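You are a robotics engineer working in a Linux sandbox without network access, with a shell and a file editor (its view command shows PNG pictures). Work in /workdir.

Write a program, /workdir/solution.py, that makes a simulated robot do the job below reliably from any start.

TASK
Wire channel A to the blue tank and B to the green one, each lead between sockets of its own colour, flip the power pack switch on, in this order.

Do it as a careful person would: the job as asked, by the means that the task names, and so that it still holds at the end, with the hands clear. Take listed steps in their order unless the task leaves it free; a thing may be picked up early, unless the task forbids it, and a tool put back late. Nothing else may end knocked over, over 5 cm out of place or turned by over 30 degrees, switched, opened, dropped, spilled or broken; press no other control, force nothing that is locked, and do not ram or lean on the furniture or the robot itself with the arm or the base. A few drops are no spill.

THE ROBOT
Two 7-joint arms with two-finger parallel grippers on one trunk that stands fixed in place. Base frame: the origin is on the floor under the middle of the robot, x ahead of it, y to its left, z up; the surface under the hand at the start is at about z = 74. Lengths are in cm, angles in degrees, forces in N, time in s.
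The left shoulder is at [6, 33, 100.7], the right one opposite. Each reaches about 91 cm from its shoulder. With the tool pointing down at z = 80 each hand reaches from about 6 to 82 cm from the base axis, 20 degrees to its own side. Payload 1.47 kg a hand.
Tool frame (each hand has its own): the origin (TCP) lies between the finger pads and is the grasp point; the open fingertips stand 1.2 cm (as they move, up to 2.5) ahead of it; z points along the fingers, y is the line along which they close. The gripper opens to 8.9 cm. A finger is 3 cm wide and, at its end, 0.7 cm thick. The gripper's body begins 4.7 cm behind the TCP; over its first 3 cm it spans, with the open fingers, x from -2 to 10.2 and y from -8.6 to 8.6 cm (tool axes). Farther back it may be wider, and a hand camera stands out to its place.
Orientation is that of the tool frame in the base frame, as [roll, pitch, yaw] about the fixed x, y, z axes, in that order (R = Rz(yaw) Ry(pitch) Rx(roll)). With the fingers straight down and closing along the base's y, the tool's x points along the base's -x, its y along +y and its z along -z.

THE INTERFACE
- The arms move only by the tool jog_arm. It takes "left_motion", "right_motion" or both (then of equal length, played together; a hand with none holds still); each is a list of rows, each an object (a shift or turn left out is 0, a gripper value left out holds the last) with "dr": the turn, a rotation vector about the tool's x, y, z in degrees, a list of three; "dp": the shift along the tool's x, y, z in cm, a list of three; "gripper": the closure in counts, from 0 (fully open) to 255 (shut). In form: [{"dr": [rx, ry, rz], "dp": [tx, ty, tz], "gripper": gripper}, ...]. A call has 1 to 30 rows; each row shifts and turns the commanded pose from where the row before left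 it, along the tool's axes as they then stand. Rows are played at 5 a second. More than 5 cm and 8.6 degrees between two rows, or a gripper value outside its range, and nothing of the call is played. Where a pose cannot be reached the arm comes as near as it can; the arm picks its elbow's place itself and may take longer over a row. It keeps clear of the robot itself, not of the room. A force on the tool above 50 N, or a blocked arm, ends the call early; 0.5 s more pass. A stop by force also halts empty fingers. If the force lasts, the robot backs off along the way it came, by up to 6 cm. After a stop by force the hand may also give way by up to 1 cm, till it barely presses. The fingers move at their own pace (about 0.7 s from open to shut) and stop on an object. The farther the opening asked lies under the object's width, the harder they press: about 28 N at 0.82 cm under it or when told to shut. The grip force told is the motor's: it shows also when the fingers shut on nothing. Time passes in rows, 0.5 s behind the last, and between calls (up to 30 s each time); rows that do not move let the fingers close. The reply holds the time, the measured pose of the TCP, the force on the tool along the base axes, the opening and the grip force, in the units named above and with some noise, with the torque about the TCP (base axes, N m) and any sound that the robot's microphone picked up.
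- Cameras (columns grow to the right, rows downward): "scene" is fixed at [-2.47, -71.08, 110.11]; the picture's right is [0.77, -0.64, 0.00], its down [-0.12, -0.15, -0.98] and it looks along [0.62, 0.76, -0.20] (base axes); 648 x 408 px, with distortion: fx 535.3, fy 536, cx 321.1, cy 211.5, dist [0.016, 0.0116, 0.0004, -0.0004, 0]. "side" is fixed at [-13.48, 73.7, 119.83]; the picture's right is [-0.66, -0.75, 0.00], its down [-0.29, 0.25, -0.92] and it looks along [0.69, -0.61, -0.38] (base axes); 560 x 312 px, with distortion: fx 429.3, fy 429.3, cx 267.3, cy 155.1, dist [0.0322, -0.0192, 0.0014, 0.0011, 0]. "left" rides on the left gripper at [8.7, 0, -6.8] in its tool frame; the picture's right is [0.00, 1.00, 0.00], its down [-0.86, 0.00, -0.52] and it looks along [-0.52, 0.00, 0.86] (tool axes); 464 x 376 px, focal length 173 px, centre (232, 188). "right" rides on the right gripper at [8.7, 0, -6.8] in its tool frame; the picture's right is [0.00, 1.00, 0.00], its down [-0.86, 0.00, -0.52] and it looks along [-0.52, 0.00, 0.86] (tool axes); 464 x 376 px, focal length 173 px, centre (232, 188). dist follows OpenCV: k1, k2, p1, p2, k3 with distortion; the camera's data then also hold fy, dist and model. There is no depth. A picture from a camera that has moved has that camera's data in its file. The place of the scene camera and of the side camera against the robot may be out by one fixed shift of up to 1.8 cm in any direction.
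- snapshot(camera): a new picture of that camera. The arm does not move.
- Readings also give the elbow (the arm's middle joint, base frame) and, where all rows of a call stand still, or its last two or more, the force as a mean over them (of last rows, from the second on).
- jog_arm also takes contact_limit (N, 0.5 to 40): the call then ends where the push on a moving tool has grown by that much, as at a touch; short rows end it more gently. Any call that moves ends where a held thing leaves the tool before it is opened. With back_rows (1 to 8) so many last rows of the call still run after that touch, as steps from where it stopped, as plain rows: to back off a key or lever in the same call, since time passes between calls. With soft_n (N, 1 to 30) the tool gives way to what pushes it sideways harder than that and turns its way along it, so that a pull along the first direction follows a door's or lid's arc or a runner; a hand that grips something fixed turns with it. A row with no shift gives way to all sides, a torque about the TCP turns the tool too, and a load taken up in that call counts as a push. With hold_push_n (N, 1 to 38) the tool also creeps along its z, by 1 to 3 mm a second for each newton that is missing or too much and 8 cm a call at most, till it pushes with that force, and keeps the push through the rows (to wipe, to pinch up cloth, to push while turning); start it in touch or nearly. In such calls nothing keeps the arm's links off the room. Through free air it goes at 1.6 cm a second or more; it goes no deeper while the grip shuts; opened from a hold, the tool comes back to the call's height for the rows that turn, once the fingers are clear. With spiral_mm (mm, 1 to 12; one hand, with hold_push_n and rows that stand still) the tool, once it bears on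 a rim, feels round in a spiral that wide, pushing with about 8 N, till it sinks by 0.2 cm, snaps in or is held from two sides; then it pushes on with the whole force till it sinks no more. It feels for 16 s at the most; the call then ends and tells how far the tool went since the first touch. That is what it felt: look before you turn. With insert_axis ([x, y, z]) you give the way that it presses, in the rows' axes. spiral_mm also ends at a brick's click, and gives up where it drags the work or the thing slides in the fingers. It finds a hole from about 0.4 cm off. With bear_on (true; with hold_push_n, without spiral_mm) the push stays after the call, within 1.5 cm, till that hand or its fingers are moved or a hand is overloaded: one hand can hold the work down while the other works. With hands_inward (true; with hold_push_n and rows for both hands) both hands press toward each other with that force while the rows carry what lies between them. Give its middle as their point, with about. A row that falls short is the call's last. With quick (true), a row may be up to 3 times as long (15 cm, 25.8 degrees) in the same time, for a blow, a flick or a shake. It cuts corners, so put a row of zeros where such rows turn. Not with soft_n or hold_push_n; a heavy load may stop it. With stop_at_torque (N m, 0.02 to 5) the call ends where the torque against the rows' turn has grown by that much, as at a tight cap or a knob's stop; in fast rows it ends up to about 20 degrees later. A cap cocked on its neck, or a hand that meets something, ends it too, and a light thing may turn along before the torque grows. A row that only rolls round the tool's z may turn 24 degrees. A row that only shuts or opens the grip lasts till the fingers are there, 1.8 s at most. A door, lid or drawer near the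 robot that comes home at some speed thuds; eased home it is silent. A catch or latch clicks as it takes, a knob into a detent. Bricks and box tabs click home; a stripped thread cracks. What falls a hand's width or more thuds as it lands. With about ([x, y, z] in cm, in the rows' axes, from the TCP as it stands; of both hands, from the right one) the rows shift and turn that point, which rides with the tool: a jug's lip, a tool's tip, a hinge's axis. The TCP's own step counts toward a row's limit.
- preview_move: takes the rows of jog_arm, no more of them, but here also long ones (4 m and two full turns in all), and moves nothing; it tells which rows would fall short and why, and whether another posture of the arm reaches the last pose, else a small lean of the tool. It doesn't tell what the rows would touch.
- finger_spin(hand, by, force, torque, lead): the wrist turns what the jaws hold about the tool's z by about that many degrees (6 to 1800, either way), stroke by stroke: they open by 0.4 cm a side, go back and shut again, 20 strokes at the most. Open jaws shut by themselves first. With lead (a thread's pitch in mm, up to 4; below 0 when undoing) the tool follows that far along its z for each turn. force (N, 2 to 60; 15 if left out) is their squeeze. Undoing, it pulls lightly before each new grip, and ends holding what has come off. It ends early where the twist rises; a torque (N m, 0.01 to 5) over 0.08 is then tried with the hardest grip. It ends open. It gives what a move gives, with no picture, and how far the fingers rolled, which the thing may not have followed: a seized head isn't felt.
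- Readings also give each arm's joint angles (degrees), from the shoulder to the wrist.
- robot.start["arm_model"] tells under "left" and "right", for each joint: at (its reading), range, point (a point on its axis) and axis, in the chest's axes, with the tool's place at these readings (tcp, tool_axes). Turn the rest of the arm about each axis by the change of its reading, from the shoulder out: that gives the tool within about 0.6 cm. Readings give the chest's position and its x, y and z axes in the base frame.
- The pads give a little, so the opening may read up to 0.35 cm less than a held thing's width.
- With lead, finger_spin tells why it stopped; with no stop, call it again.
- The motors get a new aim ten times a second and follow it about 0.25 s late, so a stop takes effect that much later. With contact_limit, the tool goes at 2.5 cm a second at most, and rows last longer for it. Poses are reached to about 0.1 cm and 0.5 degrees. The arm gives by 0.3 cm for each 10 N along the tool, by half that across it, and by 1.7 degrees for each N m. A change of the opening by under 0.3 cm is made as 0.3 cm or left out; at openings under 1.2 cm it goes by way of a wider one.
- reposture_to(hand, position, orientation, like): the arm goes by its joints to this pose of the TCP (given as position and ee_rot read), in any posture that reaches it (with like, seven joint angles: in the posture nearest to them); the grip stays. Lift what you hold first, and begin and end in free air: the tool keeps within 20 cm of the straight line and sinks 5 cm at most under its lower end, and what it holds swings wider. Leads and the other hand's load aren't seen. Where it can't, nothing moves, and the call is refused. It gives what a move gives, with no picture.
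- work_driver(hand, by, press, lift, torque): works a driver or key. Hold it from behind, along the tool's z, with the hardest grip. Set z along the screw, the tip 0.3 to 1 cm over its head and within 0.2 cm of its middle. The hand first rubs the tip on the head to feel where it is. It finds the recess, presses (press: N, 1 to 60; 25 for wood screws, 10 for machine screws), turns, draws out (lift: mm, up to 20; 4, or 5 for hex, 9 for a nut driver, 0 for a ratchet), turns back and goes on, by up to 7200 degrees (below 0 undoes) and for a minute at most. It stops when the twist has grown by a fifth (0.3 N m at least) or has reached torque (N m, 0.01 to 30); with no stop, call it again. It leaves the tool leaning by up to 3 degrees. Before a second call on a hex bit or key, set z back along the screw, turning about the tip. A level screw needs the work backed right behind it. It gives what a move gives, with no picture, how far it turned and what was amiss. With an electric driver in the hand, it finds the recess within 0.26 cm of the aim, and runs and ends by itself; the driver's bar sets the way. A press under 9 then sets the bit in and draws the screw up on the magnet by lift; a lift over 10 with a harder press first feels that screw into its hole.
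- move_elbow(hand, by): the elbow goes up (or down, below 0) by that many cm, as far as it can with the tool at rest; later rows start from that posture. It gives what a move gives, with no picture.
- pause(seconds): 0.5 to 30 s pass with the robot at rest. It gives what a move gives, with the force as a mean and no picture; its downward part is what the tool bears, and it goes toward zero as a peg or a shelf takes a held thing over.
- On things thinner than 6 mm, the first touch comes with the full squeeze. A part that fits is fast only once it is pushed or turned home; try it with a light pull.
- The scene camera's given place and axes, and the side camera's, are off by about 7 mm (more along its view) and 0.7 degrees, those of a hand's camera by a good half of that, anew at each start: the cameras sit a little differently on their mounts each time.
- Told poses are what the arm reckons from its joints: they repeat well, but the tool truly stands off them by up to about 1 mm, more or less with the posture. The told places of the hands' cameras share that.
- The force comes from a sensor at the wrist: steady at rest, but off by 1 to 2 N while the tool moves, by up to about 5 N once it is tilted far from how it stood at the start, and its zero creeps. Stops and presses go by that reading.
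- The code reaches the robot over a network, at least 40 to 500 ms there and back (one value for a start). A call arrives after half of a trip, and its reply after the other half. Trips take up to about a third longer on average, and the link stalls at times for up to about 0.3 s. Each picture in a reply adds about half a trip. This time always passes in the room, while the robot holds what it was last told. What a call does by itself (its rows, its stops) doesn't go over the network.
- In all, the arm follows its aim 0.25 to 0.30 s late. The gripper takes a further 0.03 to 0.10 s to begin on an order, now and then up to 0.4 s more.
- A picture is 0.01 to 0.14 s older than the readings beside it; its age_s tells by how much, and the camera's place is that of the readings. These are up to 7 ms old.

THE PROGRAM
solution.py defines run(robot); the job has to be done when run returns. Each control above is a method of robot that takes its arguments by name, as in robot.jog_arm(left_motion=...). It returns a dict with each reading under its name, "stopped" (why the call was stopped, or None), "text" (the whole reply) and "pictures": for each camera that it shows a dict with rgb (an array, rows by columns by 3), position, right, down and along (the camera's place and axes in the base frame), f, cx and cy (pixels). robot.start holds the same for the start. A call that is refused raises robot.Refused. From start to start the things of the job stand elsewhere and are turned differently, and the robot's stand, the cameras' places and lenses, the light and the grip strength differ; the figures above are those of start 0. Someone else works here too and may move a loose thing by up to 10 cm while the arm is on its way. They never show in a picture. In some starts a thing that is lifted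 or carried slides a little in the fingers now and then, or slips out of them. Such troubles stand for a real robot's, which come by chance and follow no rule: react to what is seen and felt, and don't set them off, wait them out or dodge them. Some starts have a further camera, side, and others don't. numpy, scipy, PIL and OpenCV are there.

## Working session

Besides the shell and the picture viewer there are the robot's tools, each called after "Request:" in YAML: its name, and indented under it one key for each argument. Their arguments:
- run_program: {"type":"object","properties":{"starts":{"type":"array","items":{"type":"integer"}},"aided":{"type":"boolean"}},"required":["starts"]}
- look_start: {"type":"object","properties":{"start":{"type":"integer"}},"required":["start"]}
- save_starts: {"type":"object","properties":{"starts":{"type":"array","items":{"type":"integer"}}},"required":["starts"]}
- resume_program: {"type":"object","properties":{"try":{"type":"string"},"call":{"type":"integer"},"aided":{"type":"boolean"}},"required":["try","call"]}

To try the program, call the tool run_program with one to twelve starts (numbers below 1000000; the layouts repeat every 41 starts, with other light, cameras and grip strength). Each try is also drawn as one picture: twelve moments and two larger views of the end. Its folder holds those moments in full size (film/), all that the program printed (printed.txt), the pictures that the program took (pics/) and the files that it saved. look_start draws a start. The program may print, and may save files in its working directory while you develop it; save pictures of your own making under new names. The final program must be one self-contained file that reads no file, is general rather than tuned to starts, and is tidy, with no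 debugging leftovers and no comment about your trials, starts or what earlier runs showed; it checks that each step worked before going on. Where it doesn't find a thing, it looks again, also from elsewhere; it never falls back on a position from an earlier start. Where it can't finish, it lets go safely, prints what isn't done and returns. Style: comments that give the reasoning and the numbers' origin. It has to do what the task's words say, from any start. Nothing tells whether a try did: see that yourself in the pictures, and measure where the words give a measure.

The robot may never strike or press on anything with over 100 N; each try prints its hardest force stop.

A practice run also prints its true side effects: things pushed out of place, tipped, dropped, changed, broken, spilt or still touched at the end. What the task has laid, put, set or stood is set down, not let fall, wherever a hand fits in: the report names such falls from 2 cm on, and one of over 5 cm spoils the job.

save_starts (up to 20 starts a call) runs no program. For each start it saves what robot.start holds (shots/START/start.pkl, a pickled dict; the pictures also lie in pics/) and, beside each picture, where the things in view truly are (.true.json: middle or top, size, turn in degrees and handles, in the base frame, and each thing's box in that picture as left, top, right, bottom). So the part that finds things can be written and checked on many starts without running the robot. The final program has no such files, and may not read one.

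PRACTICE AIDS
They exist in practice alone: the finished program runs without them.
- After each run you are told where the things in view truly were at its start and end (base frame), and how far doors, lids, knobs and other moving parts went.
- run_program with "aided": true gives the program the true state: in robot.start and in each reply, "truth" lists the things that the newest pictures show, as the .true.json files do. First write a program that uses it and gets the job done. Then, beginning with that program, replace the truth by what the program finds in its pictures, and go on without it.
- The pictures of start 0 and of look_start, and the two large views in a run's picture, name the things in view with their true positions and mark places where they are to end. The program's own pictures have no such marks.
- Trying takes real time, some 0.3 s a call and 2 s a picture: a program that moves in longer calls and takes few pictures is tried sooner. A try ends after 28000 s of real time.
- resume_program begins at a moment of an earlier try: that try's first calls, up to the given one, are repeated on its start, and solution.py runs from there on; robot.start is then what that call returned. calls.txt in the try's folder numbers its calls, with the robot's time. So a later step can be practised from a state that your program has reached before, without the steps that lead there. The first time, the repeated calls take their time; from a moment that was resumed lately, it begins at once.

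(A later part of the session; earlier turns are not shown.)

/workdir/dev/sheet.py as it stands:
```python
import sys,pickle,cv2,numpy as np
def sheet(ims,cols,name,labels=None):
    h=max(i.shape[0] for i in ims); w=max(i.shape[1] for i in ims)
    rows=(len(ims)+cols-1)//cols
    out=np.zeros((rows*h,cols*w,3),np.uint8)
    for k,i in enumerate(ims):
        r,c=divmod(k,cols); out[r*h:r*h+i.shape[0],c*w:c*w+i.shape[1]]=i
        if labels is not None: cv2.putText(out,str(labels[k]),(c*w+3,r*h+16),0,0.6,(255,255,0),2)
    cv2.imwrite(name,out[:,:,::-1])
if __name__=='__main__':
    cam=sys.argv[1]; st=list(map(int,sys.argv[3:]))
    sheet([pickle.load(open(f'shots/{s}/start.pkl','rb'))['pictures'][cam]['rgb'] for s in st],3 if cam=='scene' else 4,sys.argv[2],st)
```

```bash
cd /workdir && cat src/10_geom.py src/20_view.py; cat dev/mk.sh dev/s.sh dev/ed.py
```

```text
# ---------------------------------------------------------------- geometry

def ahead(yaw):
    """The level unit vector of a heading."""
    return np.array([np.cos(np.radians(yaw)), np.sin(np.radians(yaw)), 0.0])


def level_axes(yaw):
    """Rows: along the heading, to its left, up."""
    return np.array([ahead(yaw), ahead(yaw + 90), UP])


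def wrap(angle, middle=0.0):
    """The same angle, within half a turn of middle."""
    return (angle - middle + 180) % 360 - 180 + middle


def box(xs, ys, zs):
    """All points with these coordinates: a box's corners, or a grid."""
    return np.array(list(product(xs, ys, zs)), float)


def hull_distance(corners, points):
    """Signed distance of 2D points from the convex hull of corners; below 0 inside."""
    hull = corners[cv2.convexHull(corners.astype(np.float32), returnPoints=False)[:, 0]]
    sides = np.roll(hull, -1, axis=0) - hull
    normals = np.c_[sides[:, 1], -sides[:, 0]] / np.linalg.norm(sides, axis=1)[:, None]
    return (points @ normals.T - (hull * normals).sum(1)).max(-1)


def make_pose(tips, yaw, tilt=TILT, lean=0.0):
    """A hand's pose: the point between the shut fingertips and three angles.

    yaw is the heading of the camera's side, tilt swings the fingers toward that
    heading, and lean rolls the hand about it.
    """
    return np.r_[tips, yaw, lean, tilt]


def shifted(pose, shift):
    return pose + np.r_[shift, 0, 0, 0]


def raised(pose, height=HIGH):
    return shifted(pose, (height - pose[2]) * UP)


def sweep(poses, shift, turn):
    """Poses along straight lines through the given ones, at most a shift and a turn apart."""
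    path = [poses[0]]
    for start, end in zip(poses, poses[1:]):
        change = end - start
        count = int(max(np.linalg.norm(change[:3]) / shift, np.linalg.norm(change[3:]) / turn)) + 1
        path += list(np.linspace(start, end, count + 1)[1:])
    return path


def tool_frame(pose):
    """The TCP and the tool's axes (columns) of a pose."""
    axes = Rotation.from_euler("ZXY", pose[3:] * [1, 1, -1], degrees=True).as_matrix()
    axes = axes * [1, -1, -1]
    return pose[:3] - TIP * axes[:, 2], axes


def gripper_parts(opening):
    """Corner points of the gripper's convex parts, in the tool frame.

    Each finger rides on a parallelogram of 5.5 cm links, so its knuckle stands far
    out even when the jaws are nearly shut.
    """
    def joint(y, z):
        return box((-1.5, 1.5), (y - 0.8, y + 0.8), (z - 0.8, z + 0.8))

    pad = opening / 2
    swing = np.arcsin((pad - 0.9) / 5.5)
    tip = 5.5 * np.cos(swing) - 3.0
    inner, outer = joint(pad + 1.1, tip - 4.6), joint(pad + 2.6, tip - 6.1)
    knuckle = joint(3.5 + 5 * np.sin(swing + 0.33), 5 * np.cos(swing + 0.33) - 9.1)
    half = [box((-1.5, 1.5), (pad, pad + 0.8), (tip - 4.2, tip)),
            box((-0.9, 0.9), (pad, pad + 1.5), (tip - 4.2, tip - 1.3)),
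            np.r_[inner, outer, joint(2.0, -7.6)],
            np.r_[outer, knuckle, joint(3.5, -9.1)]]
    body = np.r_[box((-2.2, 2.2), (-4.2, 4.2), (-4.5,)), box((-3.8, 3.8), (-5.3, 5.3), (-9.0,))]
    return half + [part * [1, -1, 1] for part in half] + [body]


@cache
def hand_points(opening):
    """Points all over the gripper, its camera and the box on its back, in the tool frame."""
    parts = gripper_parts(opening) + [box((7.2, 11.4), (-2.1, 2.1), (-9.9, -5.7)),
                                      box((-7, 4), (-3, 3), (-18, -10))]
    mixes = np.linspace(0, 0.5, 4)[:, None, None, None]
    points = [(mixes * part + (1 - mixes) * part[:, None]).reshape(-1, 3) for part in parts]
    return np.unique((np.concatenate(points) * 4).round(), axis=0) / 4


# ---------------------------------------------------------------- the things

# A plug's convex parts in its own axes: body, boot with the cable's stiff end, pin.
PLUG_PARTS = [box((-1.5, 1.5), (-0.6, 0.6), (-0.6, 0.6)),
              np.r_[box((-1.5,), (-0.36, 0.36), (-0.2, 0.2)), box((-3.2,), (-0.15, 0.15), (-0.2, 0))],
              box((1.5, 3.2), (-0.2, 0.2), (-0.2, 0.2))]


@dataclass(eq=False)
class Case:
    """The pack or a tank. Its own axes: into its front, to the left, up."""
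    name: str
    size: tuple                 # depth, width, height
    place: np.ndarray = None    # x and y of the middle of its front, heading into it
    sockets: list = field(default_factory=list)

    def to_base(self, points, place=None):
        """Points given in the case's axes (heights from the floor), in the base frame."""
        x, y, yaw = self.place if place is None else place
        return np.asarray(points) @ level_axes(yaw) + [x, y, 0]

    def to_own(self, points):
        return (points - [*self.place[:2], 0]) @ level_axes(self.place[2]).T

    def corners(self, place=None, bottom=TABLE, margin=0.0):
        depth, width, height = self.size
        half = width / 2 + margin
        return self.to_base(
            box((-margin, depth + margin), (-half, half), (bottom, TABLE + height)), place)

    def distance(self, points, cable=0.0):
        """Distance from the case, what stands on its top, its plugs and so much of their cables."""
        depth, width, height = self.size
        top = TABLE + height
        knob = ROCKER_BACK if self.name == "pack" else depth / 2    # rocker or handle
        solids = [((0, -width / 2, TABLE), (depth, width / 2, top)),
                  ((knob - 1.6, -2.6, top), (knob + 1.6, 2.6, top + 1.2))]
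        solids += [((-BODY_LENGTH - BOOT_LENGTH - cable, s.left - 0.6, SOCKET_Z - 0.6),
                    (0, s.left + 0.6, SOCKET_Z + 0.6)) for s in self.sockets if s.plug]
        own = self.to_own(points)
        beyond = np.array([np.maximum(low - own, own - high) for low, high in solids])
        inside = np.minimum(beyond.max(-1), 0)
        return (np.linalg.norm(np.maximum(beyond, 0), axis=-1) + inside).min(0)


@dataclass(eq=False)
class Socket:
    case: Case
    name: str
    colour: str
    left: float                 # from the middle of the front
    plug: object = None         # the plug that is home in it
    sighted: bool = False       # just placed exactly by a look with the empty hand

    def mouth(self, place=None):
        return self.case.to_base([0, self.left, SOCKET_Z], place)

    def seated(self):
        """A plug as it stands when it is home in this socket."""
        centre = self.case.to_base([-BODY_LENGTH / 2, self.left, SOCKET_Z])
        return Plug(self.colour, centre, self.case.place[2])


@dataclass(eq=False)
class Plug:
    colour: str
    centre: np.ndarray          # of the body
    yaw: float                  # where the pin points
    score: float = 0.0          # how well it matched the picture, up to about 1
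    missed: int = 0             # looks at its place since it was last seen there
    partner: object = None      # the plug at the lead's other end

    def adopt(self, seen):
        self.centre, self.yaw, self.score, self.missed = seen.centre, seen.yaw, seen.score, 0

    def to_base(self, points):
        return self.centre + np.asarray(points) @ level_axes(self.yaw)

    def distance(self, points):
        """Distance from the plug, taken as a round bar; below 0 inside."""
        own = (points - self.centre) @ level_axes(self.yaw).T
        return np.linalg.norm(own - np.clip(own, [-1.5, 0, 0], [2, 0, 0]), axis=-1) - BODY_WIDTH / 2


@dataclass
class Grip:
    """How a plug sits in a hand."""
    plug: Plug
    pose: np.ndarray            # of the hand when it took the plug
    opening: float              # of the jaws before they shut
    square: bool                # a level plug in the usual grip: fit to be plugged in
    centre: np.ndarray = None   # of the plug, in the tool frame
    axes: np.ndarray = None     # of the plug (rows), in the tool frame
    tugs: list = field(default_factory=list)    # where it was held back, and which way it was pulled

    def to_tool(self, points):
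        return self.centre + np.asarray(points) @ self.axes

    def to_base(self, points, pose):
        tcp, axes = tool_frame(pose)
        return tcp + self.to_tool(points) @ axes.T

    def facing(self, socket, offset, lean):
        """The hand's pose that puts the pin's tip at an offset (in, left, up) from a socket."""
        yaw = socket.case.place[2]
        pose = make_pose(socket.mouth() + offset @ level_axes(yaw), yaw, lean=lean)
        return shifted(pose, pose[:3] - self.to_base(PIN_TIP, pose))


def lie(first, second):
    """Points along the lead between two plugs.

    It keeps the bend in its middle, so it lies as a V on the side that the boots point to.
    """
    a, b = (plug.to_base([-STRAIGHT, 0, 0]) for plug in (first, second))
    across = np.cross(b - a, UP)
    span = np.linalg.norm(across)
    depth = np.copysign(np.sqrt(max(HALF_LEAD ** 2 - span ** 2 / 4, 0)),
                        across @ (a - first.centre + b - second.centre))
    corners = [first.centre, a, (a + b) / 2 + depth * across / span, b, second.centre]
    return np.linspace(corners[:-1], corners[1:], 16, axis=1).reshape(-1, 3)


def leeway(plug, spots, joints):
    """How far a plug at these spots stays from the leads that are plugged in before it.

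    A cable hinders most where it hangs from a socket, so farther out it counts as less near.
    """
    seated, gaps = {}, np.full(len(spots), np.inf)
    for other, socket in joints:
        if other is plug:
            break
        seated[other] = socket.seated()
        ends = [end for end in (seated[other], seated.get(other.partner, other.partner))
                if end.centre[2] > PLUG_Z + 1]
        points = lie(*ends) if ends[1:] else ends[0].to_base(box(range(-9, 1), (0,), (0,)))
        out = cdist(points, [end.centre for end in ends]).min(1)
        apart = cdist(np.array(spots)[:, :2], points[:, :2]) + np.maximum(out - 10, 0) / 5
        gaps = np.minimum(gaps, apart.min(1))
    return gaps


# ---------------------------------------------------------------- pictures

# The hand camera as specified: its place, and the columns right, down and along.
CAMERA_PLACE = np.array([8.65, 0.0, -6.8])
CAMERA_AXES = Rotation.from_euler("xyz", [-31.15, 0, 90], degrees=True).as_matrix()

# Straight pieces of one open finger's outline (tool frame), with a count of samples.
# Walking along them in the picture, the dark finger is on the right.
FINGER_EDGES = [((1.499, -5.211, 0.201), (1.513, -5.194, 0.950), 6),
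                ((1.455, -5.020, 1.118), (1.454, -4.720, 1.118), 3),
                ((1.100, -4.492, 1.142), (-1.100, -4.492, 1.133), 12),
                ((-1.380, -4.432, 0.799), (-1.412, -4.446, -2.001), 16),
                ((1.050, -6.969, -4.244), (1.018, -6.372, -3.613), 12)]


class Camera:
    """A hand's pinhole camera. error is its mount's shift and turn, in its own axes."""

    def __init__(self, picture):
        self.focal = picture["f"]
        self.centre = np.array([picture["cx"], picture["cy"]]) - 0.5    # in pixel indices
        self.error = np.zeros(6)

    def mount(self):
        turn = Rotation.from_rotvec(self.error[3:], degrees=True).as_matrix()
        return CAMERA_PLACE + CAMERA_AXES @ self.error[:3], CAMERA_AXES @ turn

    def project(self, points):
        """Pixels of points given in the tool frame."""
        place, axes = self.mount()
        seen = (points - place) @ axes
        return self.focal * seen[..., :2] / np.maximum(seen[..., 2:], 0.5) + self.centre

    def finger_outline(self, shifts=0.0):
        """Pixels on both open fingers' outlines, and the outward normals there."""
        points = np.concatenate([np.linspace(a, b, n) for a, b, n in FINGER_EDGES])
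        ways = np.concatenate([[np.subtract(b, a)] * n for a, b, n in FINGER_EDGES])
        points = np.r_[points, points * [1, -1, 1]] - shifts
        pixels = self.project(points)
        ways = self.project(points + 0.01 * np.r_[ways, ways * [-1, 1, -1]]) - pixels
        ways /= np.linalg.norm(ways, axis=-1, keepdims=True)
        return pixels, ways[..., ::-1] * [1, -1]

    def search_mount(self, rgb):
        """Shift the mount to where the fingers' outline has most contrast, coarse to fine."""
        grey = np.log(rgb.max(2) + np.float32(20))
        for step, count, reach in ((0.15, 12, 3.0), (0.04, 5, 1.5)):
            smooth = cv2.GaussianBlur(grey, (0, 0), reach / 2)
            line = step * np.arange(-count, count + 1)
            shifts = box(line, line, line)
            pixels, normals = self.finger_outline((shifts @ CAMERA_AXES.T)[:, None])
            outside, inside = (sample(smooth, pixels + s * normals) for s in (reach, -reach))
            self.error[:3] += shifts[np.minimum(outside - inside, 1.0).mean(1).argmax()]

    def finger_edges(self, rgb):
        """The outline as seen, to a fraction of a pixel, and which samples are sound."""
        pixels, normals = self.finger_outline()
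        steps = np.arange(-4, 4.01, 0.25)
        lines = pixels[:, None] + steps[:, None] * normals[:, None]
        grey = cv2.GaussianBlur(rgb.mean(2), (0, 0), 0.7)
        slope = np.gradient(sample(grey, lines, order=3), axis=1)
        weight = np.clip(slope - slope.max(1, keepdims=True) / 2, 1e-9, None)
        found = pixels + (weight @ steps / weight.sum(1))[:, None] * normals
        return found, (slope.max(1) > 2) & within(rgb, pixels, 4)


def sample(image, pixels, order=1):
    return map_coordinates(image, [pixels[..., 1], pixels[..., 0]], order=order, mode="nearest")


def within(image, pixels, margin=0):
    size = np.array(image.shape[1::-1])
    return ((pixels >= margin) & (pixels <= size - 1 - margin)).all(-1)


def disc(diameter):
    size = int(diameter) | 1
    return cv2.getStructuringElement(cv2.MORPH_ELLIPSE, (size, size))


def tint(rgb, colour):
    """How strongly pixels are red, green or blue: near 0 for grey, about 0.2 for the paints."""
    red, green, blue = np.moveaxis(rgb.astype(np.float32), -1, 0)
    excess = {"red": red - np.maximum(green, blue), "green": green - np.maximum(red, blue),
              "blue": blue - (red + green) / 2}[colour]
    return excess / (red + green + blue + 30)    # the 30 quiets the grain in dark places


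class View:
    """A hand camera's picture, with the tool's frame at that moment."""

    def __init__(self, camera, rgb, tcp, axes, opening):
        self.camera, self.rgb, self.tcp, self.axes, self.opening = camera, rgb, tcp, axes, opening

    def eye(self):
        return self.tcp + self.axes @ self.camera.mount()[0]

    def project(self, points):
        return self.camera.project((points - self.tcp) @ self.axes)

    def drop(self, pixels, z):
        """Where the rays through these pixels meet the level plane at height z."""
        flat = (np.asarray(pixels, float) - self.camera.centre) / self.camera.focal
        rays = np.insert(flat, 2, 1.0, axis=-1) @ (self.axes @ self.camera.mount()[1]).T
        eye = self.eye()
        return eye + rays * (z - eye[2]) / np.minimum(rays[..., 2:], -0.05)

    def clear(self):
        """Mask of the pixels that the gripper does not cover."""
        mask = np.ones(self.rgb.shape[:2], np.uint8)
        for part in gripper_parts(self.opening):
            outline = self.camera.project(part).round().astype(np.int32)
            cv2.fillConvexPoly(mask, cv2.convexHull(outline), 0)
        return cv2.erode(mask, disc(5), borderValue=0)

    def unwarp(self, points, image=None):
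        """The picture, or a mask of its size, sampled at a 2D grid of points in space."""
        image = self.rgb if image is None else image
        pixels = self.project(points).astype(np.float32)
        return cv2.remap(image.astype(np.float32), pixels, None, cv2.INTER_LINEAR)


def plane(origin, across, down, columns, rows):
    """A grid of points in space: origin + column * across + row * down."""
    return origin + columns[None, :, None] * across + rows[:, None, None] * down


# ---------------------------------------------------------------- finding the cases

def paint_edge(view, colour):
    """Pixels on the edge of the largest patch of a paint, but not where something cuts it off."""
    paint = tint(cv2.GaussianBlur(view.rgb, (0, 0), 0.8), colour)
    mask = np.uint8(paint > np.median(paint) + 0.06)    # the median is the camera's colour cast
    mask = cv2.morphologyEx(cv2.morphologyEx(mask, cv2.MORPH_CLOSE, disc(7)),    # cables, letters
                            cv2.MORPH_OPEN, disc(7))
    contours = cv2.findContours(mask, cv2.RETR_EXTERNAL, cv2.CHAIN_APPROX_NONE)[0]
    pixels = max(contours, key=cv2.contourArea, default=np.zeros((0, 1, 2), int))[:, 0]
    return pixels[sample(cv2.erode(view.clear(), disc(3)), pixels, order=0) > 0]


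def find_tank(tank, views):
    """A tank's place, from its lid's silhouette fitted to the paint; None if it doesn't fit."""
    view, edge = max(((view, paint_edge(view, tank.name)) for view in views),
                     key=lambda item: len(item[1]))
    outline = view.drop(edge, TABLE + tank.size[2])[:, :2]
    if len(edge) < 100 or cv2.contourArea(outline.astype(np.float32)) < 150:    # a lid has 260 cm2
        return None

    def misfit(place):
        return hull_distance(view.project(tank.corners(place, LID_BOTTOM)), edge)

    limits = np.array([np.inf, np.inf, 80])     # the sockets face the robot
    fit = min((least_squares(misfit, [*outline.mean(0) - 5 * ahead(yaw)[:2], yaw],
                             bounds=(-limits, limits), loss="cauchy") for yaw in (-40, 0, 40)),
              key=lambda result: result.cost)
    return fit.x if np.median(np.abs(fit.fun)) < 2.5 else None


def pack_front():
    """Points on the pack (own axes) and their colours: labels, rings and rocker on grey."""
    front = box((0,), np.arange(-9.9, 10, 0.6), SOCKET_Z + np.arange(-1.5, 4, 0.6))
    top = box(np.arange(1, 4, 0.6), np.arange(-3, 3.1, 0.6), (ROCKER_Z,))
    points = np.r_[front, top]
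    left, above = points[:, 1], points[:, 2] - SOCKET_Z
    colours = np.full(points.shape, 1.0, np.float32)
    colours[(np.abs(np.abs(left) - 5) < 3.5) & (np.abs(above - 2.6) < 1)] = 0.35, 0.5, 0.75
    colours[(points[:, 0] > 0) & (np.abs(left) < 1)] = 0.3, 0.8, 0.4
    for _, colour, middle in PACK_SOCKETS:
        ring = np.hypot(left - middle, above) < RING_OUTER
        colours[ring] = (1, 0.45, 0.45) if colour == "red" else 0.4
    return points, colours


def find_pack(pack, views):
    """The pack's place: where on the bench its front matches best. None if nowhere well."""
    points, colours = pack_front()
    masks = [view.clear() for view in views]

    def match(spots, yaw):
        front = spots[:, None] + points @ level_axes(yaw)
        total, weight = 0.0, 0.3        # the 0.3 counts against a front that is barely seen
        for view, mask in zip(views, masks):
            shown = view.unwarp(front, mask) * ((spots - view.eye()) @ ahead(yaw) > 6)[:, None]
            total += shown.mean(1) * correlation(view.unwarp(front), colours, shown[..., None])
            weight += shown.mean(1)
        return total / weight

    def mismatch(place):
        return -match(np.array([[place[0], place[1], 0]]), place[2])[0]

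    spots = box(range(38, 82), range(-26, 27), (0,))
    guesses = [np.r_[spots[match(spots, yaw).argmax(), :2], yaw] for yaw in range(-36, 37, 6)]
    place, cost = min((refine(mismatch, guess, [0.5, 0.5, 3]) for guess in guesses),
                      key=lambda result: result[1])
    return place if cost < -0.5 else None


def correlation(seen, model, weight):
    """Weighted normalised correlation over the last two axes: points and channels."""
    weight = weight + np.float32(1e-6)
    seen, model = (a - (a * weight).sum(-2, keepdims=True) / weight.sum(-2, keepdims=True)
                   for a in (seen, model))
    both, first, second = ((a * b * weight).sum((-1, -2))
                           for a, b in ((seen, model), (seen, seen), (model, model)))
    return both / np.sqrt(first * second + 1e-9)


def refine(cost, guess, steps):
    """The nearest minimum of a cost, and its value."""
    simplex = np.r_[np.zeros((1, len(steps))), np.eye(len(steps))]
    fit = minimize(lambda scaled: cost(guess + scaled * steps), simplex[0], method="Nelder-Mead",
                   options={"initial_simplex": simplex, "xatol": 0.05, "fatol": 1e-3})
    return guess + fit.x * steps, fit.fun


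def find_ring(view, socket, reach):
    """The pixel of an empty socket's middle, within reach of where it is expected, or None."""
    yaw, step, radius = socket.case.place[2], 0.04, RING_OUTER + 0.2
    sight = socket.mouth() - view.eye()
    if sight @ ahead(yaw) < 0.2 * np.linalg.norm(sight):    # the front is seen edge-on
        return None
    half, margin = int(radius / step), int(reach / step)
    line = step * np.arange(-half - margin, half + margin + 1)
    front = plane(socket.mouth(), ahead(yaw - 90), -UP, line, line)
    rgb = view.unwarp(front)
    # Red and black rings both lack green and blue; the fronts all have one of them.
    light = rgb[..., 1] + rgb[..., 2]
    away = np.hypot(*np.meshgrid(line[margin:-margin], line[margin:-margin]))
    ring = (away < RING_OUTER) & (away > RING_INNER)
    model = cv2.GaussianBlur(1 - (ring | (away < HOLE)).astype(np.float32), (0, 0), 1.5)
    scores = cv2.matchTemplate(light, model, cv2.TM_CCOEFF_NORMED,
                               mask=(away < radius).astype(np.float32))
    shown = cv2.matchTemplate(view.unwarp(front, view.clear()), ring.astype(np.float32),
                              cv2.TM_CCORR) / ring.sum()
    scores = np.where((shown > 0.97) & np.isfinite(scores), scores, 0)
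    row, column = np.unravel_index(scores.argmax(), scores.shape)
    if scores[row, column] < 0.6 or not 0 < min(row, column) <= max(row, column) < 2 * margin:
        return None
    paint = rgb[row:row + len(ring), column:column + len(ring)][ring].mean(0)
    if (tint(paint, "red") > 0.06) != (socket.colour == "red"):
        return None
    return view.project(front[row + half, column + half])


def find_heading(view, socket, mouth):
    """A case's heading: that of the plane through a socket on which its edges lie most level."""
    _, width, height = socket.case.size
    lefts = np.arange(0.5 - width / 2, width / 2 - 0.5, 0.2) - socket.left
    ups = np.arange(-1, height + 1, 0.05) + TABLE - SOCKET_Z
    clear = view.clear()

    def sharpness(yaw):
        front = plane(mouth, ahead(yaw + 90), UP, lefts, ups)
        shown = view.unwarp(front, clear)[..., None] > 0.99
        steps = np.diff(np.log(view.unwarp(front) + 20), axis=0) * shown[1:] * shown[:-1]
        return np.sum(steps.sum(1) ** 2)

    return max(socket.case.place[2] + np.arange(-10, 10, 0.2), key=sharpness)


def align(view, socket):
    """Correct a case's place by an empty socket's ring. Tells whether the view shows it."""
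    case, before = socket.case, socket.case.place
    # Seen steeply from above, a ring that stands a little farther off seems far higher up.
    for farther in (0, 1, -0.8, 2.2):
        case.place = before + farther * ahead(before[2])
        pixel = find_ring(view, socket, 2.0)
        if pixel is not None:
            mouth = view.drop(pixel, SOCKET_Z)
            yaw = find_heading(view, socket, mouth)
            case.place = np.r_[(mouth - socket.left * ahead(yaw + 90))[:2], yaw]
            return True
    case.place = before
    return False


def calibrate(camera, views, cases=()):
    """Fit a camera's mount, and the cases' places, to its open-handed views.

    The fingers fix the mount's shift. Rings seen from several sides fix its turn.
    """
    for reach in (1.2, 0.5):
        edges = [camera.finger_edges(view.rgb) for view in views]
        rings = [(view, socket, find_ring(view, socket, reach))
                 for view in views for case in cases for socket in case.sockets]
        rings = [ring for ring in rings if ring[2] is not None]
        before = np.array([case.place for case in cases]).reshape(-1, 3)

        def misfit(values):
            camera.error, bloom, places = values[:6].copy(), values[6], values[7:].reshape(-1, 3)
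            for case, place in zip(cases, places):
                case.place = place.copy()
            pixels, normals = camera.finger_outline()
            # Each term is divided by its scatter; bloom is how far light eats into dark edges.
            return np.concatenate(
                [(((pixels - found) * normals).sum(1) + bloom)[sound] / 0.4
                 for found, sound in edges]
                + [(view.project(socket.mouth()) - pixel) / 0.4 for view, socket, pixel in rings]
                + [camera.error[3:] / 0.3, [bloom / 0.15], ((places - before) / [1, 1, 3]).ravel()])

        misfit(least_squares(misfit, np.r_[camera.error, 0, before.ravel()], loss="soft_l1").x)


cd /workdir; cat src/*.py > solution.py; [ "$1" = final ] || cat dev/wrap.py >> solution.py; python -m py_compile solution.py; wc -l solution.py
python dev/sum.py "$@" | sed -E 's/\[p[^]]* ok\]/OK/g; s/<#[0-9]+ drag_out.nudge.nudge stopped in row [0-9] [^>]*>//g; s/stopped in row/stop/g' | grep -vE '^ #[0-9]+  [A-Z]+ [A-Z]+: T s[-0-9.]+ OK( $|.*click)' | grep -v "Done: switching" | cut -c1-520
def sub(path,old,new):
    s=open(path).read(); assert s.count(old)==1,(path,old[:40],s.count(old)); open(path,'w').write(s.replace(old,new))
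def between(path,a,b,new):
    s=open(path).read(); i=s.index(a); j=s.index(b,i+1) if b else len(s); open(path,'w').write(s[:i]+new+s[j:])
HEAD,GEOM,VIEW,PLUGS,HAND,BENCH,JOB=['src/'+n+'.py' for n in '00_head 10_geom 20_view 30_plugs 40_hand 50_bench 60_job'.split()]
```

Request:
look_start:
  start: 24

```text
time_s: 0.0
left_position: [36.14, 15.03, 112.74]
left_ee_rot: [-180.0, 0.0, 180.0]
left_contact_force: [0.0, 0.0, 0.0]
left_moment: [0.0, 0.0, 0.0]
left_opening: 8.88
left_grip_force: 0.0
left_joint angles: [65.8, -26.7, -25.5, 113.0, -11.1, 91.4, -137.6]
left_elbow: [4.39, 42.0, 129.0]
right_position: [41.93, -26.77, 110.38]
right_ee_rot: [180.0, 0.0, 179.9]
right_contact_force: [0.0, 0.0, 0.0]
right_moment: [0.0, 0.0, 0.0]
right_opening: 8.88
right_grip_force: 0.0
right_joint angles: [88.1, -45.0, -49.7, 113.3, -33.0, 98.1, -136.9]
right_elbow: [9.41, -51.41, 123.8]
chest position: [0.01, -0.01, 100.71]
chest axes: [[1.0, -0.0002, 0.0], [0.0002, 1.0, 0.0], [0.0, 0.0, 1.0]]
pictures: runs/040_start24/pics/000_scene.png, runs/040_start24/pics/000_right.png, runs/040_start24/pics/000_left.png, runs/040_start24/pics/000_side.png
```

```bash
cd /workdir && cat dev/pics.py dev/wrap.py | head -120; ls runs | tail -12; sh dev/s.sh 039 | head -60
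```

```text
import sys,pickle,cv2,re
sys.path.insert(0,'/workdir/dev')
from sheet import sheet
ims=[];lab=[];sc=float(sys.argv[1])
def idx(r,a,b): return [(int(m.group(2)),m.group(1)) for m in re.finditer(r'#(\d+) SNAP (\d+)',open('runs/'+r+'/dbg.txt').read()) if a<=int(m.group(1))<=b]
for spec in sys.argv[3:]:
    r,a,b=spec.split(':');L=pickle.load(open('runs/'+r+'/log.pkl','rb'))
    for i,n in idx(r,int(a),int(b)): ims.append(cv2.resize(L[i]['pic']['rgb'][:335],None,fx=sc,fy=sc,interpolation=cv2.INTER_CUBIC if sc>1 else cv2.INTER_AREA));lab.append('s%s i%d #%s'%(r[9:],i,n))
sheet(ims,int(sys.argv[2]),'view/a.png',lab)

# ---- dev wrapper
import pickle as _pk, time as _tm, traceback as _tb, builtins as _bi
np.set_printoptions(precision=2,suppress=True,linewidth=220)
def dbg(*a):
    with open('dbg.txt','a') as f: _bi.print(*a,file=f)
class _Spy:
    def __init__(s,r): s._r=r; s.start=r.start; s.Refused=r.Refused; s.log=[]; s.last=dict(r.start); s.n=0; s.t0=_tm.time()
    def __getattr__(s,name):
        def f(**k):
            L=getattr(s._r,name)(**k); s.n+=1
            who='/'.join(x.name for x in _tb.extract_stack()[-6:-1] if x.name not in('play','look','run','_run','<listcomp>','<module>','main','g'))
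            if name=='snapshot':
                c=k['camera'];d={a:v for a,v in s.last.items() if a not in('pictures','text','arm_model')}
                d.update({a:v for a,v in L.items() if a!='pictures'});d['pic']=L['pictures'][c];d['cam']=c;d['tag']=who.split('/')[-1]
                s.log.append(d);dbg('#%d'%s.n,'SNAP',len(s.log)-1,c,who)
            elif name!='preview_move':
                s.last.update(L);h=k.get('hand') or ('left' if 'left_motion' in k else 'right')
                if not (who.split('/')[-1] in('nudge','step') and not L['stopped']): dbg('#%d'%s.n,'t%.0f/%.0f'%(L['time_s'],_tm.time()-s.t0),name[:3],h[0],who,L[h+'_position'],L[h+'_ee_rot'],'F',L[h+'_contact_force'],'op',L[h+'_opening'],np.round(L[h+'_joint angles']).astype(int),L['stopped'] or '',L.get('heard',''))
            return L
        return f
_run=run
def run(robot):
    global SPY
    SPY=_Spy(robot)
    try: _run(SPY)
    except Exception: dbg(_tb.format_exc()); raise
    finally: _pk.dump(SPY.log,open('log.pkl','wb'))
def _sh(x):
    if isinstance(x,Plug): return f'<{x.colour} {x.centre[:2].round(2)} {x.yaw:.0f}>'
    if isinstance(x,Socket): return f'<{x.name} {x.colour} {x.case.place}>'
    if isinstance(x,Case): return f'<{x.name} {x.place}>'
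    if isinstance(x,Grip): return f'<grip {x.pose} {x.opening} {x.square} {x.centre}>'
    if isinstance(x,(list,tuple)): return '['+' '.join(filter(None,map(_sh,x)))+']'
    if isinstance(x,(float,np.floating)): return '%.2f'%x
    if x is None or isinstance(x,(bool,np.bool_,str,int,np.ndarray)): return str(x)
    return ''
def _trace(owner,name,pre=False):
    f=globals()[name] if owner is None else getattr(owner,name)
    def g(*a,**k):
        if pre: dbg('>>',name,_sh(a))
        r=f(*a,**k);dbg('==',name,'' if pre else _sh(a),'->',_sh(r));return r
    if owner is None: globals()[name]=g
    else: setattr(owner,name,g)
if 'Job' in globals():
    for _n in('take','set_down','drag_out','find_case_again','fill','make_way'):_trace(Job,_n,True)
    for _o,_n in((None,'is_seated'),(Bench,'observe'),(Bench,'plan_grip'),(Bench,'plan_drag'),(Bench,'free_spot'),(Bench,'plan_approach'),(Bench,'plan_route'),(Bench,'find_cases'),(None,'align'),(None,'slide_in_hand'),(Bench,'plan_order'),(None,'pair_up'),(None,'find_edge')):_trace(_o,_n)
    _trace(Insertion,'run',True);_trace(Insertion,'draw_out')
    _nudge=Hand.nudge
    def nudge(s,shift,*a,**k):
        r=_nudge(s,shift,*a,**k);dbg('  .%d'%SPY.n,s.pose(),'F',s.read('contact_force'),s.readings['heard']);return r
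    Hand.nudge=nudge
    _step=Insertion.step
    def step(s,inward,turn=(0,0),bear=0.):
        _step(s,inward,turn,bear);dbg('  .%d'%SPY.n,_tb.sys._getframe(1).f_code.co_name,'pin',s.pin,'F',s.load.round(1),'M',s.twist.round(0),s.hand.pose()[3:].round(1),'g',s.hand.read('grip_force'),'in %.2f'%inward,np.round(turn,1),s.hand.readings['heard'])
    Insertion.step=step
    _look=Hand.look
    def look(s):
        v=_look(s)
        if s.holds():
            for t in SPY.log[-1].get('truth') or []:
                if 'plug' in t['name'] and np.linalg.norm(t['centre']-s.pose()[:3])<3: dbg('   true in hand',(t['centre']-.35*ahead(s.pose()[3])-v.tcp)@v.axes,t['tilt'])
        return v
    Hand.look=look
034_start23
035_start23
036_start23
037_start23
038_start23
039_start24
039_start55
039_start64
039_start65
039_start67
039_start69
040_start24
039_start24 t 1074/1829 
 #45  T set_down#56 BLUE RED: T s-0.22 OK 
 #97  T set_down#108 t(l0,t-0,z74.2) set_down#125 A RED: T s-0.04 OK 
 #206  GREEN RED: T <#218 aim/carry stop 3 (righ> set_down#218 find_case_again#222 t(l0,t10,z74.5) set_down#239 t(l0,t10,z74.4) set_down#256 t(l1,t10,z74.3) set_down#273 t(l-0,t10,z74.4) set_down#290 t(l-0,t10,z74.3) set_down#307 <#309 set_down/carry stop 3 (righ> t(l-0,t10,z74.5) set_down#326 <#328 set_down/carry stop 3 (righ> T <#349 aim/carry stop 11 (rig> set_down#349 <#350 set_down/carry stop 3 (righ> <#352 set_down/carry stop 2 (righ> <#354 set_down/carry stop 3 (righ> find_case_again#359 align- t(l0,t0,z74.1
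   Stopped: the red plug would not go home at green. Not done: wiring channel B to the green tank, switching the power pack on
039_start55 t 589/902 
 #190  t(l-0,t-0,z74.2) set_down#201 GREEN BLACK: T s0.04 OK 
039_start64 t 623/1219 
 #153  GREEN RED: T s-0.54 set_down#167 T s-0.06 miss miss OK 
 #252  B RED: t(l-0,t-0,z74.4) set_down#263 <#266 set_down/carry stop 4 (righ> <#268 set_down/carry stop 2 (righ> t(l0,t20,z74.7) set_down#287 T s0.02 OK 
039_start65 t 1178/1941 
 #44  T set_down#55 BLUE RED: T s-0.04 OK 
 #95  T set_down#106 t(l0,t-0,z74.1) set_down#123 <#125 set_down/carry stop 5 (left> A RED: T s0.00 OK 
 #205  GREEN RED: T <#217 aim/carry stop 12 (rig> set_down#217 <#218 set_down/carry stop 3 (righ> find_case_again#225 T <#244 aim/carry stop 6 (righ> set_down#244 <#245 set_down/carry stop 3 (righ> <#251 set_down stop 2 (righ> find_case_again#252 t(l0,t-0,z74.1) set_down#269 <#271 set_down/carry stop 3 (righ> <#273 set_down/carry stop 3 (righ> T <#292 aim/carry stop 6 (righ> set_down#292 <#293 set_down/carry stop 4 (righ> find_case_again#300 t(l-0,t0,z74.2) set_down#317 <#319 set_down/carry stop 4 (righ> t(l0,t-0,z
   Stopped: the red plug would not go home at green. Not done: wiring channel B to the green tank, switching the power pack on
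039_start67 t 561/1071 
 #78  A BLACK: <#88 take/nudge/nudge stop 7 (left> t(l0,t-0,z74.5) set_down#89 T s-0.02 OK 
 #273  B BLACK: <#286 take/nudge/nudge stop 5 (righ> t(l0,t0,z74.6) set_down#286 <#287 set_down/carry stop 3 (righ> <#289 set_down/carry stop 3 (righ> <#293 set_down stop 2 (righ> T s0.02 OK -10.47  84.24   1.21  -0.18  25.2 ] F [-1.  -1.1  6.8] click
039_start69 t 539/952 
 #45  T set_down#56 BLUE RED: T s0.10 OK 
 #173  GREEN RED: <#183 fill/take/grip stop 1 (righ> t(l-0,t-0,z74.3) set_down#183 T s0.12 OK 
```

```bash
cd /workdir && python dev/pics.py 1.5 2 039_start24:0:12 && grep -n "SNAP" runs/039_start24/dbg.txt | head -8; grep -n "pair_up\|plan_order\|free_spot\|make_way" runs/039_start24/dbg.txt | head -40 | cut -c1-400
```

```text
1:#1 SNAP 0 left survey
2:#2 SNAP 1 right survey
4:#4 SNAP 2 left survey/look_from
6:#6 SNAP 3 right survey/look_from
9:#8 SNAP 4 left survey/look_from
11:#10 SNAP 5 right survey/look_from
23:#14 SNAP 6 left find_plug/observe
28:#17 SNAP 7 left confirm/observe
13:== pair_up [[<black [50.6  13.29] -121> <black [46.35 15.86] -122> <black [ 32.35 -17.86] 74> <black [ 37.18 -19.31] 73>]] -> [[<black [50.6  13.29] -121> <black [46.35 15.86] -122>] [<black [ 32.35 -17.86] 74> <black [ 37.18 -19.31] 73>]]
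14:== pair_up [[<red [44.18 -3.24] 123> <red [48.33 -0.46] 122> <red [32.3  10.77] -60> <red [36.67 13.21] -60>]] -> [[<red [32.3  10.77] -60> <red [36.67 13.21] -60>] [<red [44.18 -3.24] 123> <red [48.33 -0.46] 122>]]
16:== plan_order [[[<black [46.35 15.86] -122> <blue black [60.21 18.63 10.78]>] [<black [50.6  13.29] -121> <A black [53.68 -5.05 -0.13]>] [<red [32.3  10.77] -60> <blue red [60.21 18.63 10.78]>] [<red [36.67 13.21] -60> <A red [53.68 -5.05 -0.13]>]]] -> [[<black [46.35 15.86] -122> <blue black [60.21 18.63 10.78]>] [<red [32.3  10.77] -60> <blue red [60.21 18.63 10.78]>] [<red [36.67 13.21] -60>
17:>> make_way [[[<black [46.35 15.86] -122> <blue black [60.21 18.63 10.78]>] [<red [32.3  10.77] -60> <blue red [60.21 18.63 10.78]>] [<red [36.67 13.21] -60> <A red [53.68 -5.05 -0.13]>] [<black [50.6  13.29] -121> <A black [53.68 -5.05 -0.13]>]]]
18:== make_way  -> None
69:== plan_order [[[<black [50.67 13.39] -121> <A black [53.68 -5.05 -0.13]>] [<red [32.32 10.78] -60> <blue red [60.48 18.86 13.18]>] [<red [36.61 13.31] -60> <A red [53.68 -5.05 -0.13]>]]] -> [[<red [32.32 10.78] -60> <blue red [60.48 18.86 13.18]>] [<red [36.61 13.31] -60> <A red [53.68 -5.05 -0.13]>] [<black [50.67 13.39] -121> <A black [53.68 -5.05 -0.13]>]]
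70:>> make_way [[[<red [32.32 10.78] -60> <blue red [60.48 18.86 13.18]>] [<red [36.61 13.31] -60> <A red [53.68 -5.05 -0.13]>] [<black [50.67 13.39] -121> <A black [53.68 -5.05 -0.13]>]]]
72:#47 t84/145 jog l make_way/take/grip [47.99, 22.03, 90.01] [179.9, -10.0, 13.1] F [-0.4, 0.0, -0.4] op 3.0 [ 81 -16 -63 138 -28  44  50]  
82:#53 t96/156 jog l make_way/take/grip [51.02, 13.85, 81.85] [-179.8, -9.7, -96.6] F [0.1, 0.3, 0.5] op 3.0 [ 131  -46 -106  123  -47   50  -45]  
83:#54 t97/157 jog l make_way/take/move [50.99, 13.99, 79.32] [180.0, -10.2, -97.6] F [0.1, 0.5, 0.5] op 3.0 [ 133  -48 -110  123  -50   48  -45]  
85:#56 t100/159 jog l make_way/take/grip [50.97, 13.92, 76.87] [-179.9, -10.2, -97.6] F [0.1, 0.7, 0.3] op 1.2 [ 135  -50 -113  123  -53   45  -44]  
89:== free_spot [<grip [ 50.92  13.48  74.41 -97.58   0.1   10.2 ] 3.0 True [ 0.24 -0.    2.35]> [50.86 13.3  74.88] -97.60 [[<red [32.09 10.87] -63> <blue red [60.48 18.86 13.18]>] [<red [36.68 13.2 ] -60> <A red [53.68 -5.05 -0.13]>] [<black [50.91 13.27] -97> <A black [53.68 -5.05 -0.13]>]]] -> [42.86 19.3  74.6 ]
94:== free_spot [<grip [ 50.92  13.48  74.41 -97.58   0.1   10.2 ] 3.0 True [ 0.24 -0.    2.35]> [42.86 19.3  74.6 ] -97.60 [[<red [32.09 10.87] -63> <blue red [60.48 18.86 13.18]>] [<red [36.68 13.22] -60> <A red [53.68 -5.05 -0.13]>] [<black [50.91 13.27] -97> <A black [53.68 -5.05 -0.13]>]]] -> [42.86 19.3  74.6 ]
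95:#60 t118/195 jog l make_way/set_down/move [42.98, 19.97, 77.02] [-179.9, -10.2, -97.7] F [0.2, 0.6, 0.2] op 1.2 [ 113  -43 -104  142  -55   40  -45]  
99:== make_way  -> None
151:== plan_order [[[<black [42.89 18.66] -134> <A black [53.68 -5.05 -0.13]>] [<red [36.67 13.21] -60> <A red [53.68 -5.05 -0.13]>]]] -> [[<red [36.67 13.21] -60> <A red [53.68 -5.05 -0.13]>] [<black [42.89 18.66] -134> <A black [53.68 -5.05 -0.13]>]]
152:>> make_way [[[<red [36.67 13.21] -60> <A red [53.68 -5.05 -0.13]>] [<black [42.89 18.66] -134> <A black [53.68 -5.05 -0.13]>]]]
154:#99 t178/287 jog l make_way/take/grip [50.63, 10.51, 89.91] [-179.9, -9.9, 12.9] F [-0.4, 0.0, -0.3] op 3.0 [ 95  14 -68 124  10  43  34]  
164:#105 t188/295 jog l make_way/take/grip [44.62, -3.78, 81.82] [-179.9, -10.2, 123.0] F [0.2, -0.1, 0.3] op 3.0 [ 94  51 -64  98  44  73 140]  
165:#106 t190/297 jog l make_way/take/move [44.62, -3.78, 79.29] [179.9, -9.9, 123.5] F [0.3, -0.2, 0.3] op 3.0 [ 94  54 -63  99  47  70 139]  
167:#108 t193/299 jog l make_way/take/grip [44.62, -3.84, 76.93] [179.9, -9.8, 123.5] F [0.3, -0.2, 1.1] op 1.2 [ 92  56 -61  99  48  68 138]  
171:== free_spot [<grip [ 44.39  -3.48  74.47 123.48  -0.1    9.8 ] 3.0 True [ 0.32 -0.    2.42]> [44.13 -3.2  74.92] 123.48 [[<red [36.67 13.21] -60> <A red [53.68 -5.05 -0.13]>] [<black [42.89 18.66] -134> <A black [53.68 -5.05 -0.13]>]]] -> [41.13 -6.2  74.6 ]
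176:== free_spot [<grip [ 44.39  -3.48  74.47 123.48  -0.1    9.8 ] 3.0 True [ 0.32 -0.    2.42]> [41.13 -6.2  74.6 ] 123.48 [[<red [36.67 13.21] -60> <A red [53.68 -5.05 -0.13]>] [<black [42.89 18.66] -134> <A black [53.68 -5.05 -0.13]>]]] -> [41.13 -6.2  74.6 ]
177:#112 t208/330 jog l make_way/set_down/move [41.56, -6.78, 77.03] [179.9, -9.8, 123.5] F [0.3, -0.2, 0.4] op 1.2 [ 96  55 -60  99  48  68 143]  
183:#116 t216/336 jog l make_way/take/grip [41.67, -6.99, 89.96] [179.9, -9.9, 123.5] F [0.1, -0.2, 0.1] op 3.0 [100  46 -70  93  39  82 146]  
193:#122 t224/345 jog l make_way/take/grip [47.33, 1.38, 81.56] [179.8, -0.4, 123.0] F [0.2, 0.1, 0.2] op 2.0 [ 96  45 -67 112  49  58 128]  
194:#123 t225/346 jog l make_way/take/move [47.3, 1.25, 79.09] [180.0, 0.3, 122.4] F [0.1, 0.1, 0.2] op 2.0 [ 94  46 -63 113  52  55 126]  
196:#125 t228/349 jog l make_way/take/grip [47.29, 1.19, 76.72] [180.0, 0.3, 122.2] F [0.1, 0.1, 0.2] op 1.2 [ 92  49 -61 113  55  54 124]  
200:== free_spot [<grip [ 47.3    1.18  74.22 122.2    0.    -0.3 ] 2.0 False [-1.94  0.    2.13]> [48.31 -0.45 74.83] 122.20 [[<red [36.67 13.21] -60> <A red [53.68 -5.05 -0.13]>] [<black [42.89 18.66] -134> <A black [53.68 -5.05 -0.13]>]]] -> [37.31 -7.45 74.6 ]
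205:== free_spot [<grip [ 47.3    1.18  74.22 122.2    0.    -0.3 ] 2.0 False [-1.94  0.    2.13]> [37.31 -7.45 74.6 ] 122.20 [[<red [36.67 13.21] -60> <A red [53.68 -5.05 -0.13]>] [<black [42.89 18.66] -134> <A black [53.68 -5.05 -0.13]>]]] -> [36.31 -7.45 74.6 ]
206:#129 t248/395 jog l make_way/set_down/move [35.46, -5.85, 76.98] [179.7, 0.6, 122.6] F [4.8, -0.7, 0.1] op 1.2 [114  45 -64 121  56  50 138]  
210:== make_way  -> None
262:== plan_order [[[<black [43.1 18.9] -136> <A black [53.76 -5.   -0.93]>]]] -> [[<black [43.1 18.9] -136> <A black [53.76 -5.   -0.93]>]]
263:>> make_way [[[<black [43.1 18.9] -136> <A black [53.76 -5.   -0.93]>]]]
264:== make_way  -> None
314:== plan_order [[]] -> []
324:== plan_order [[[<black [ 32.33 -17.71] 74> <green black [ 58.41 -29.35  -5.66]>] [<black [ 37.04 -18.95] 76> <B black [53.79 -5.04 -1.13]>] [<red [36.53 -7.5 ] 123> <green red [ 58.41 -29.35  -5.66]>] [<red [41.17 -6.2 ] 128> <B red [53.79 -5.04 -1.13]>]]] -> [[<red [36.53 -7.5 ] 123> <green red [ 58.41 -29.35  -5.66]>] [<black [ 32.33 -17.71] 74> <green black [ 58.41 -29.35  -5.66]>] [<black
325:>> make_way [[[<red [36.53 -7.5 ] 123> <green red [ 58.41 -29.35  -5.66]>] [<black [ 32.33 -17.71] 74> <green black [ 58.41 -29.35  -5.66]>] [<black [ 37.04 -18.95] 76> <B black [53.79 -5.04 -1.13]>] [<red [41.17 -6.2 ] 128> <B red [53.79 -5.04 -1.13]>]]]
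326:== make_way  -> None
349:== free_spot [<grip [ 37.32  -7.72  74.34 140.22   0.1   10.1 ] 3.0 True [ 0.34 -0.    2.3 ]> [37.43 -7.76 79.5 ] 139.08 []] -> [ 42.43 -15.76  74.6 ]
```

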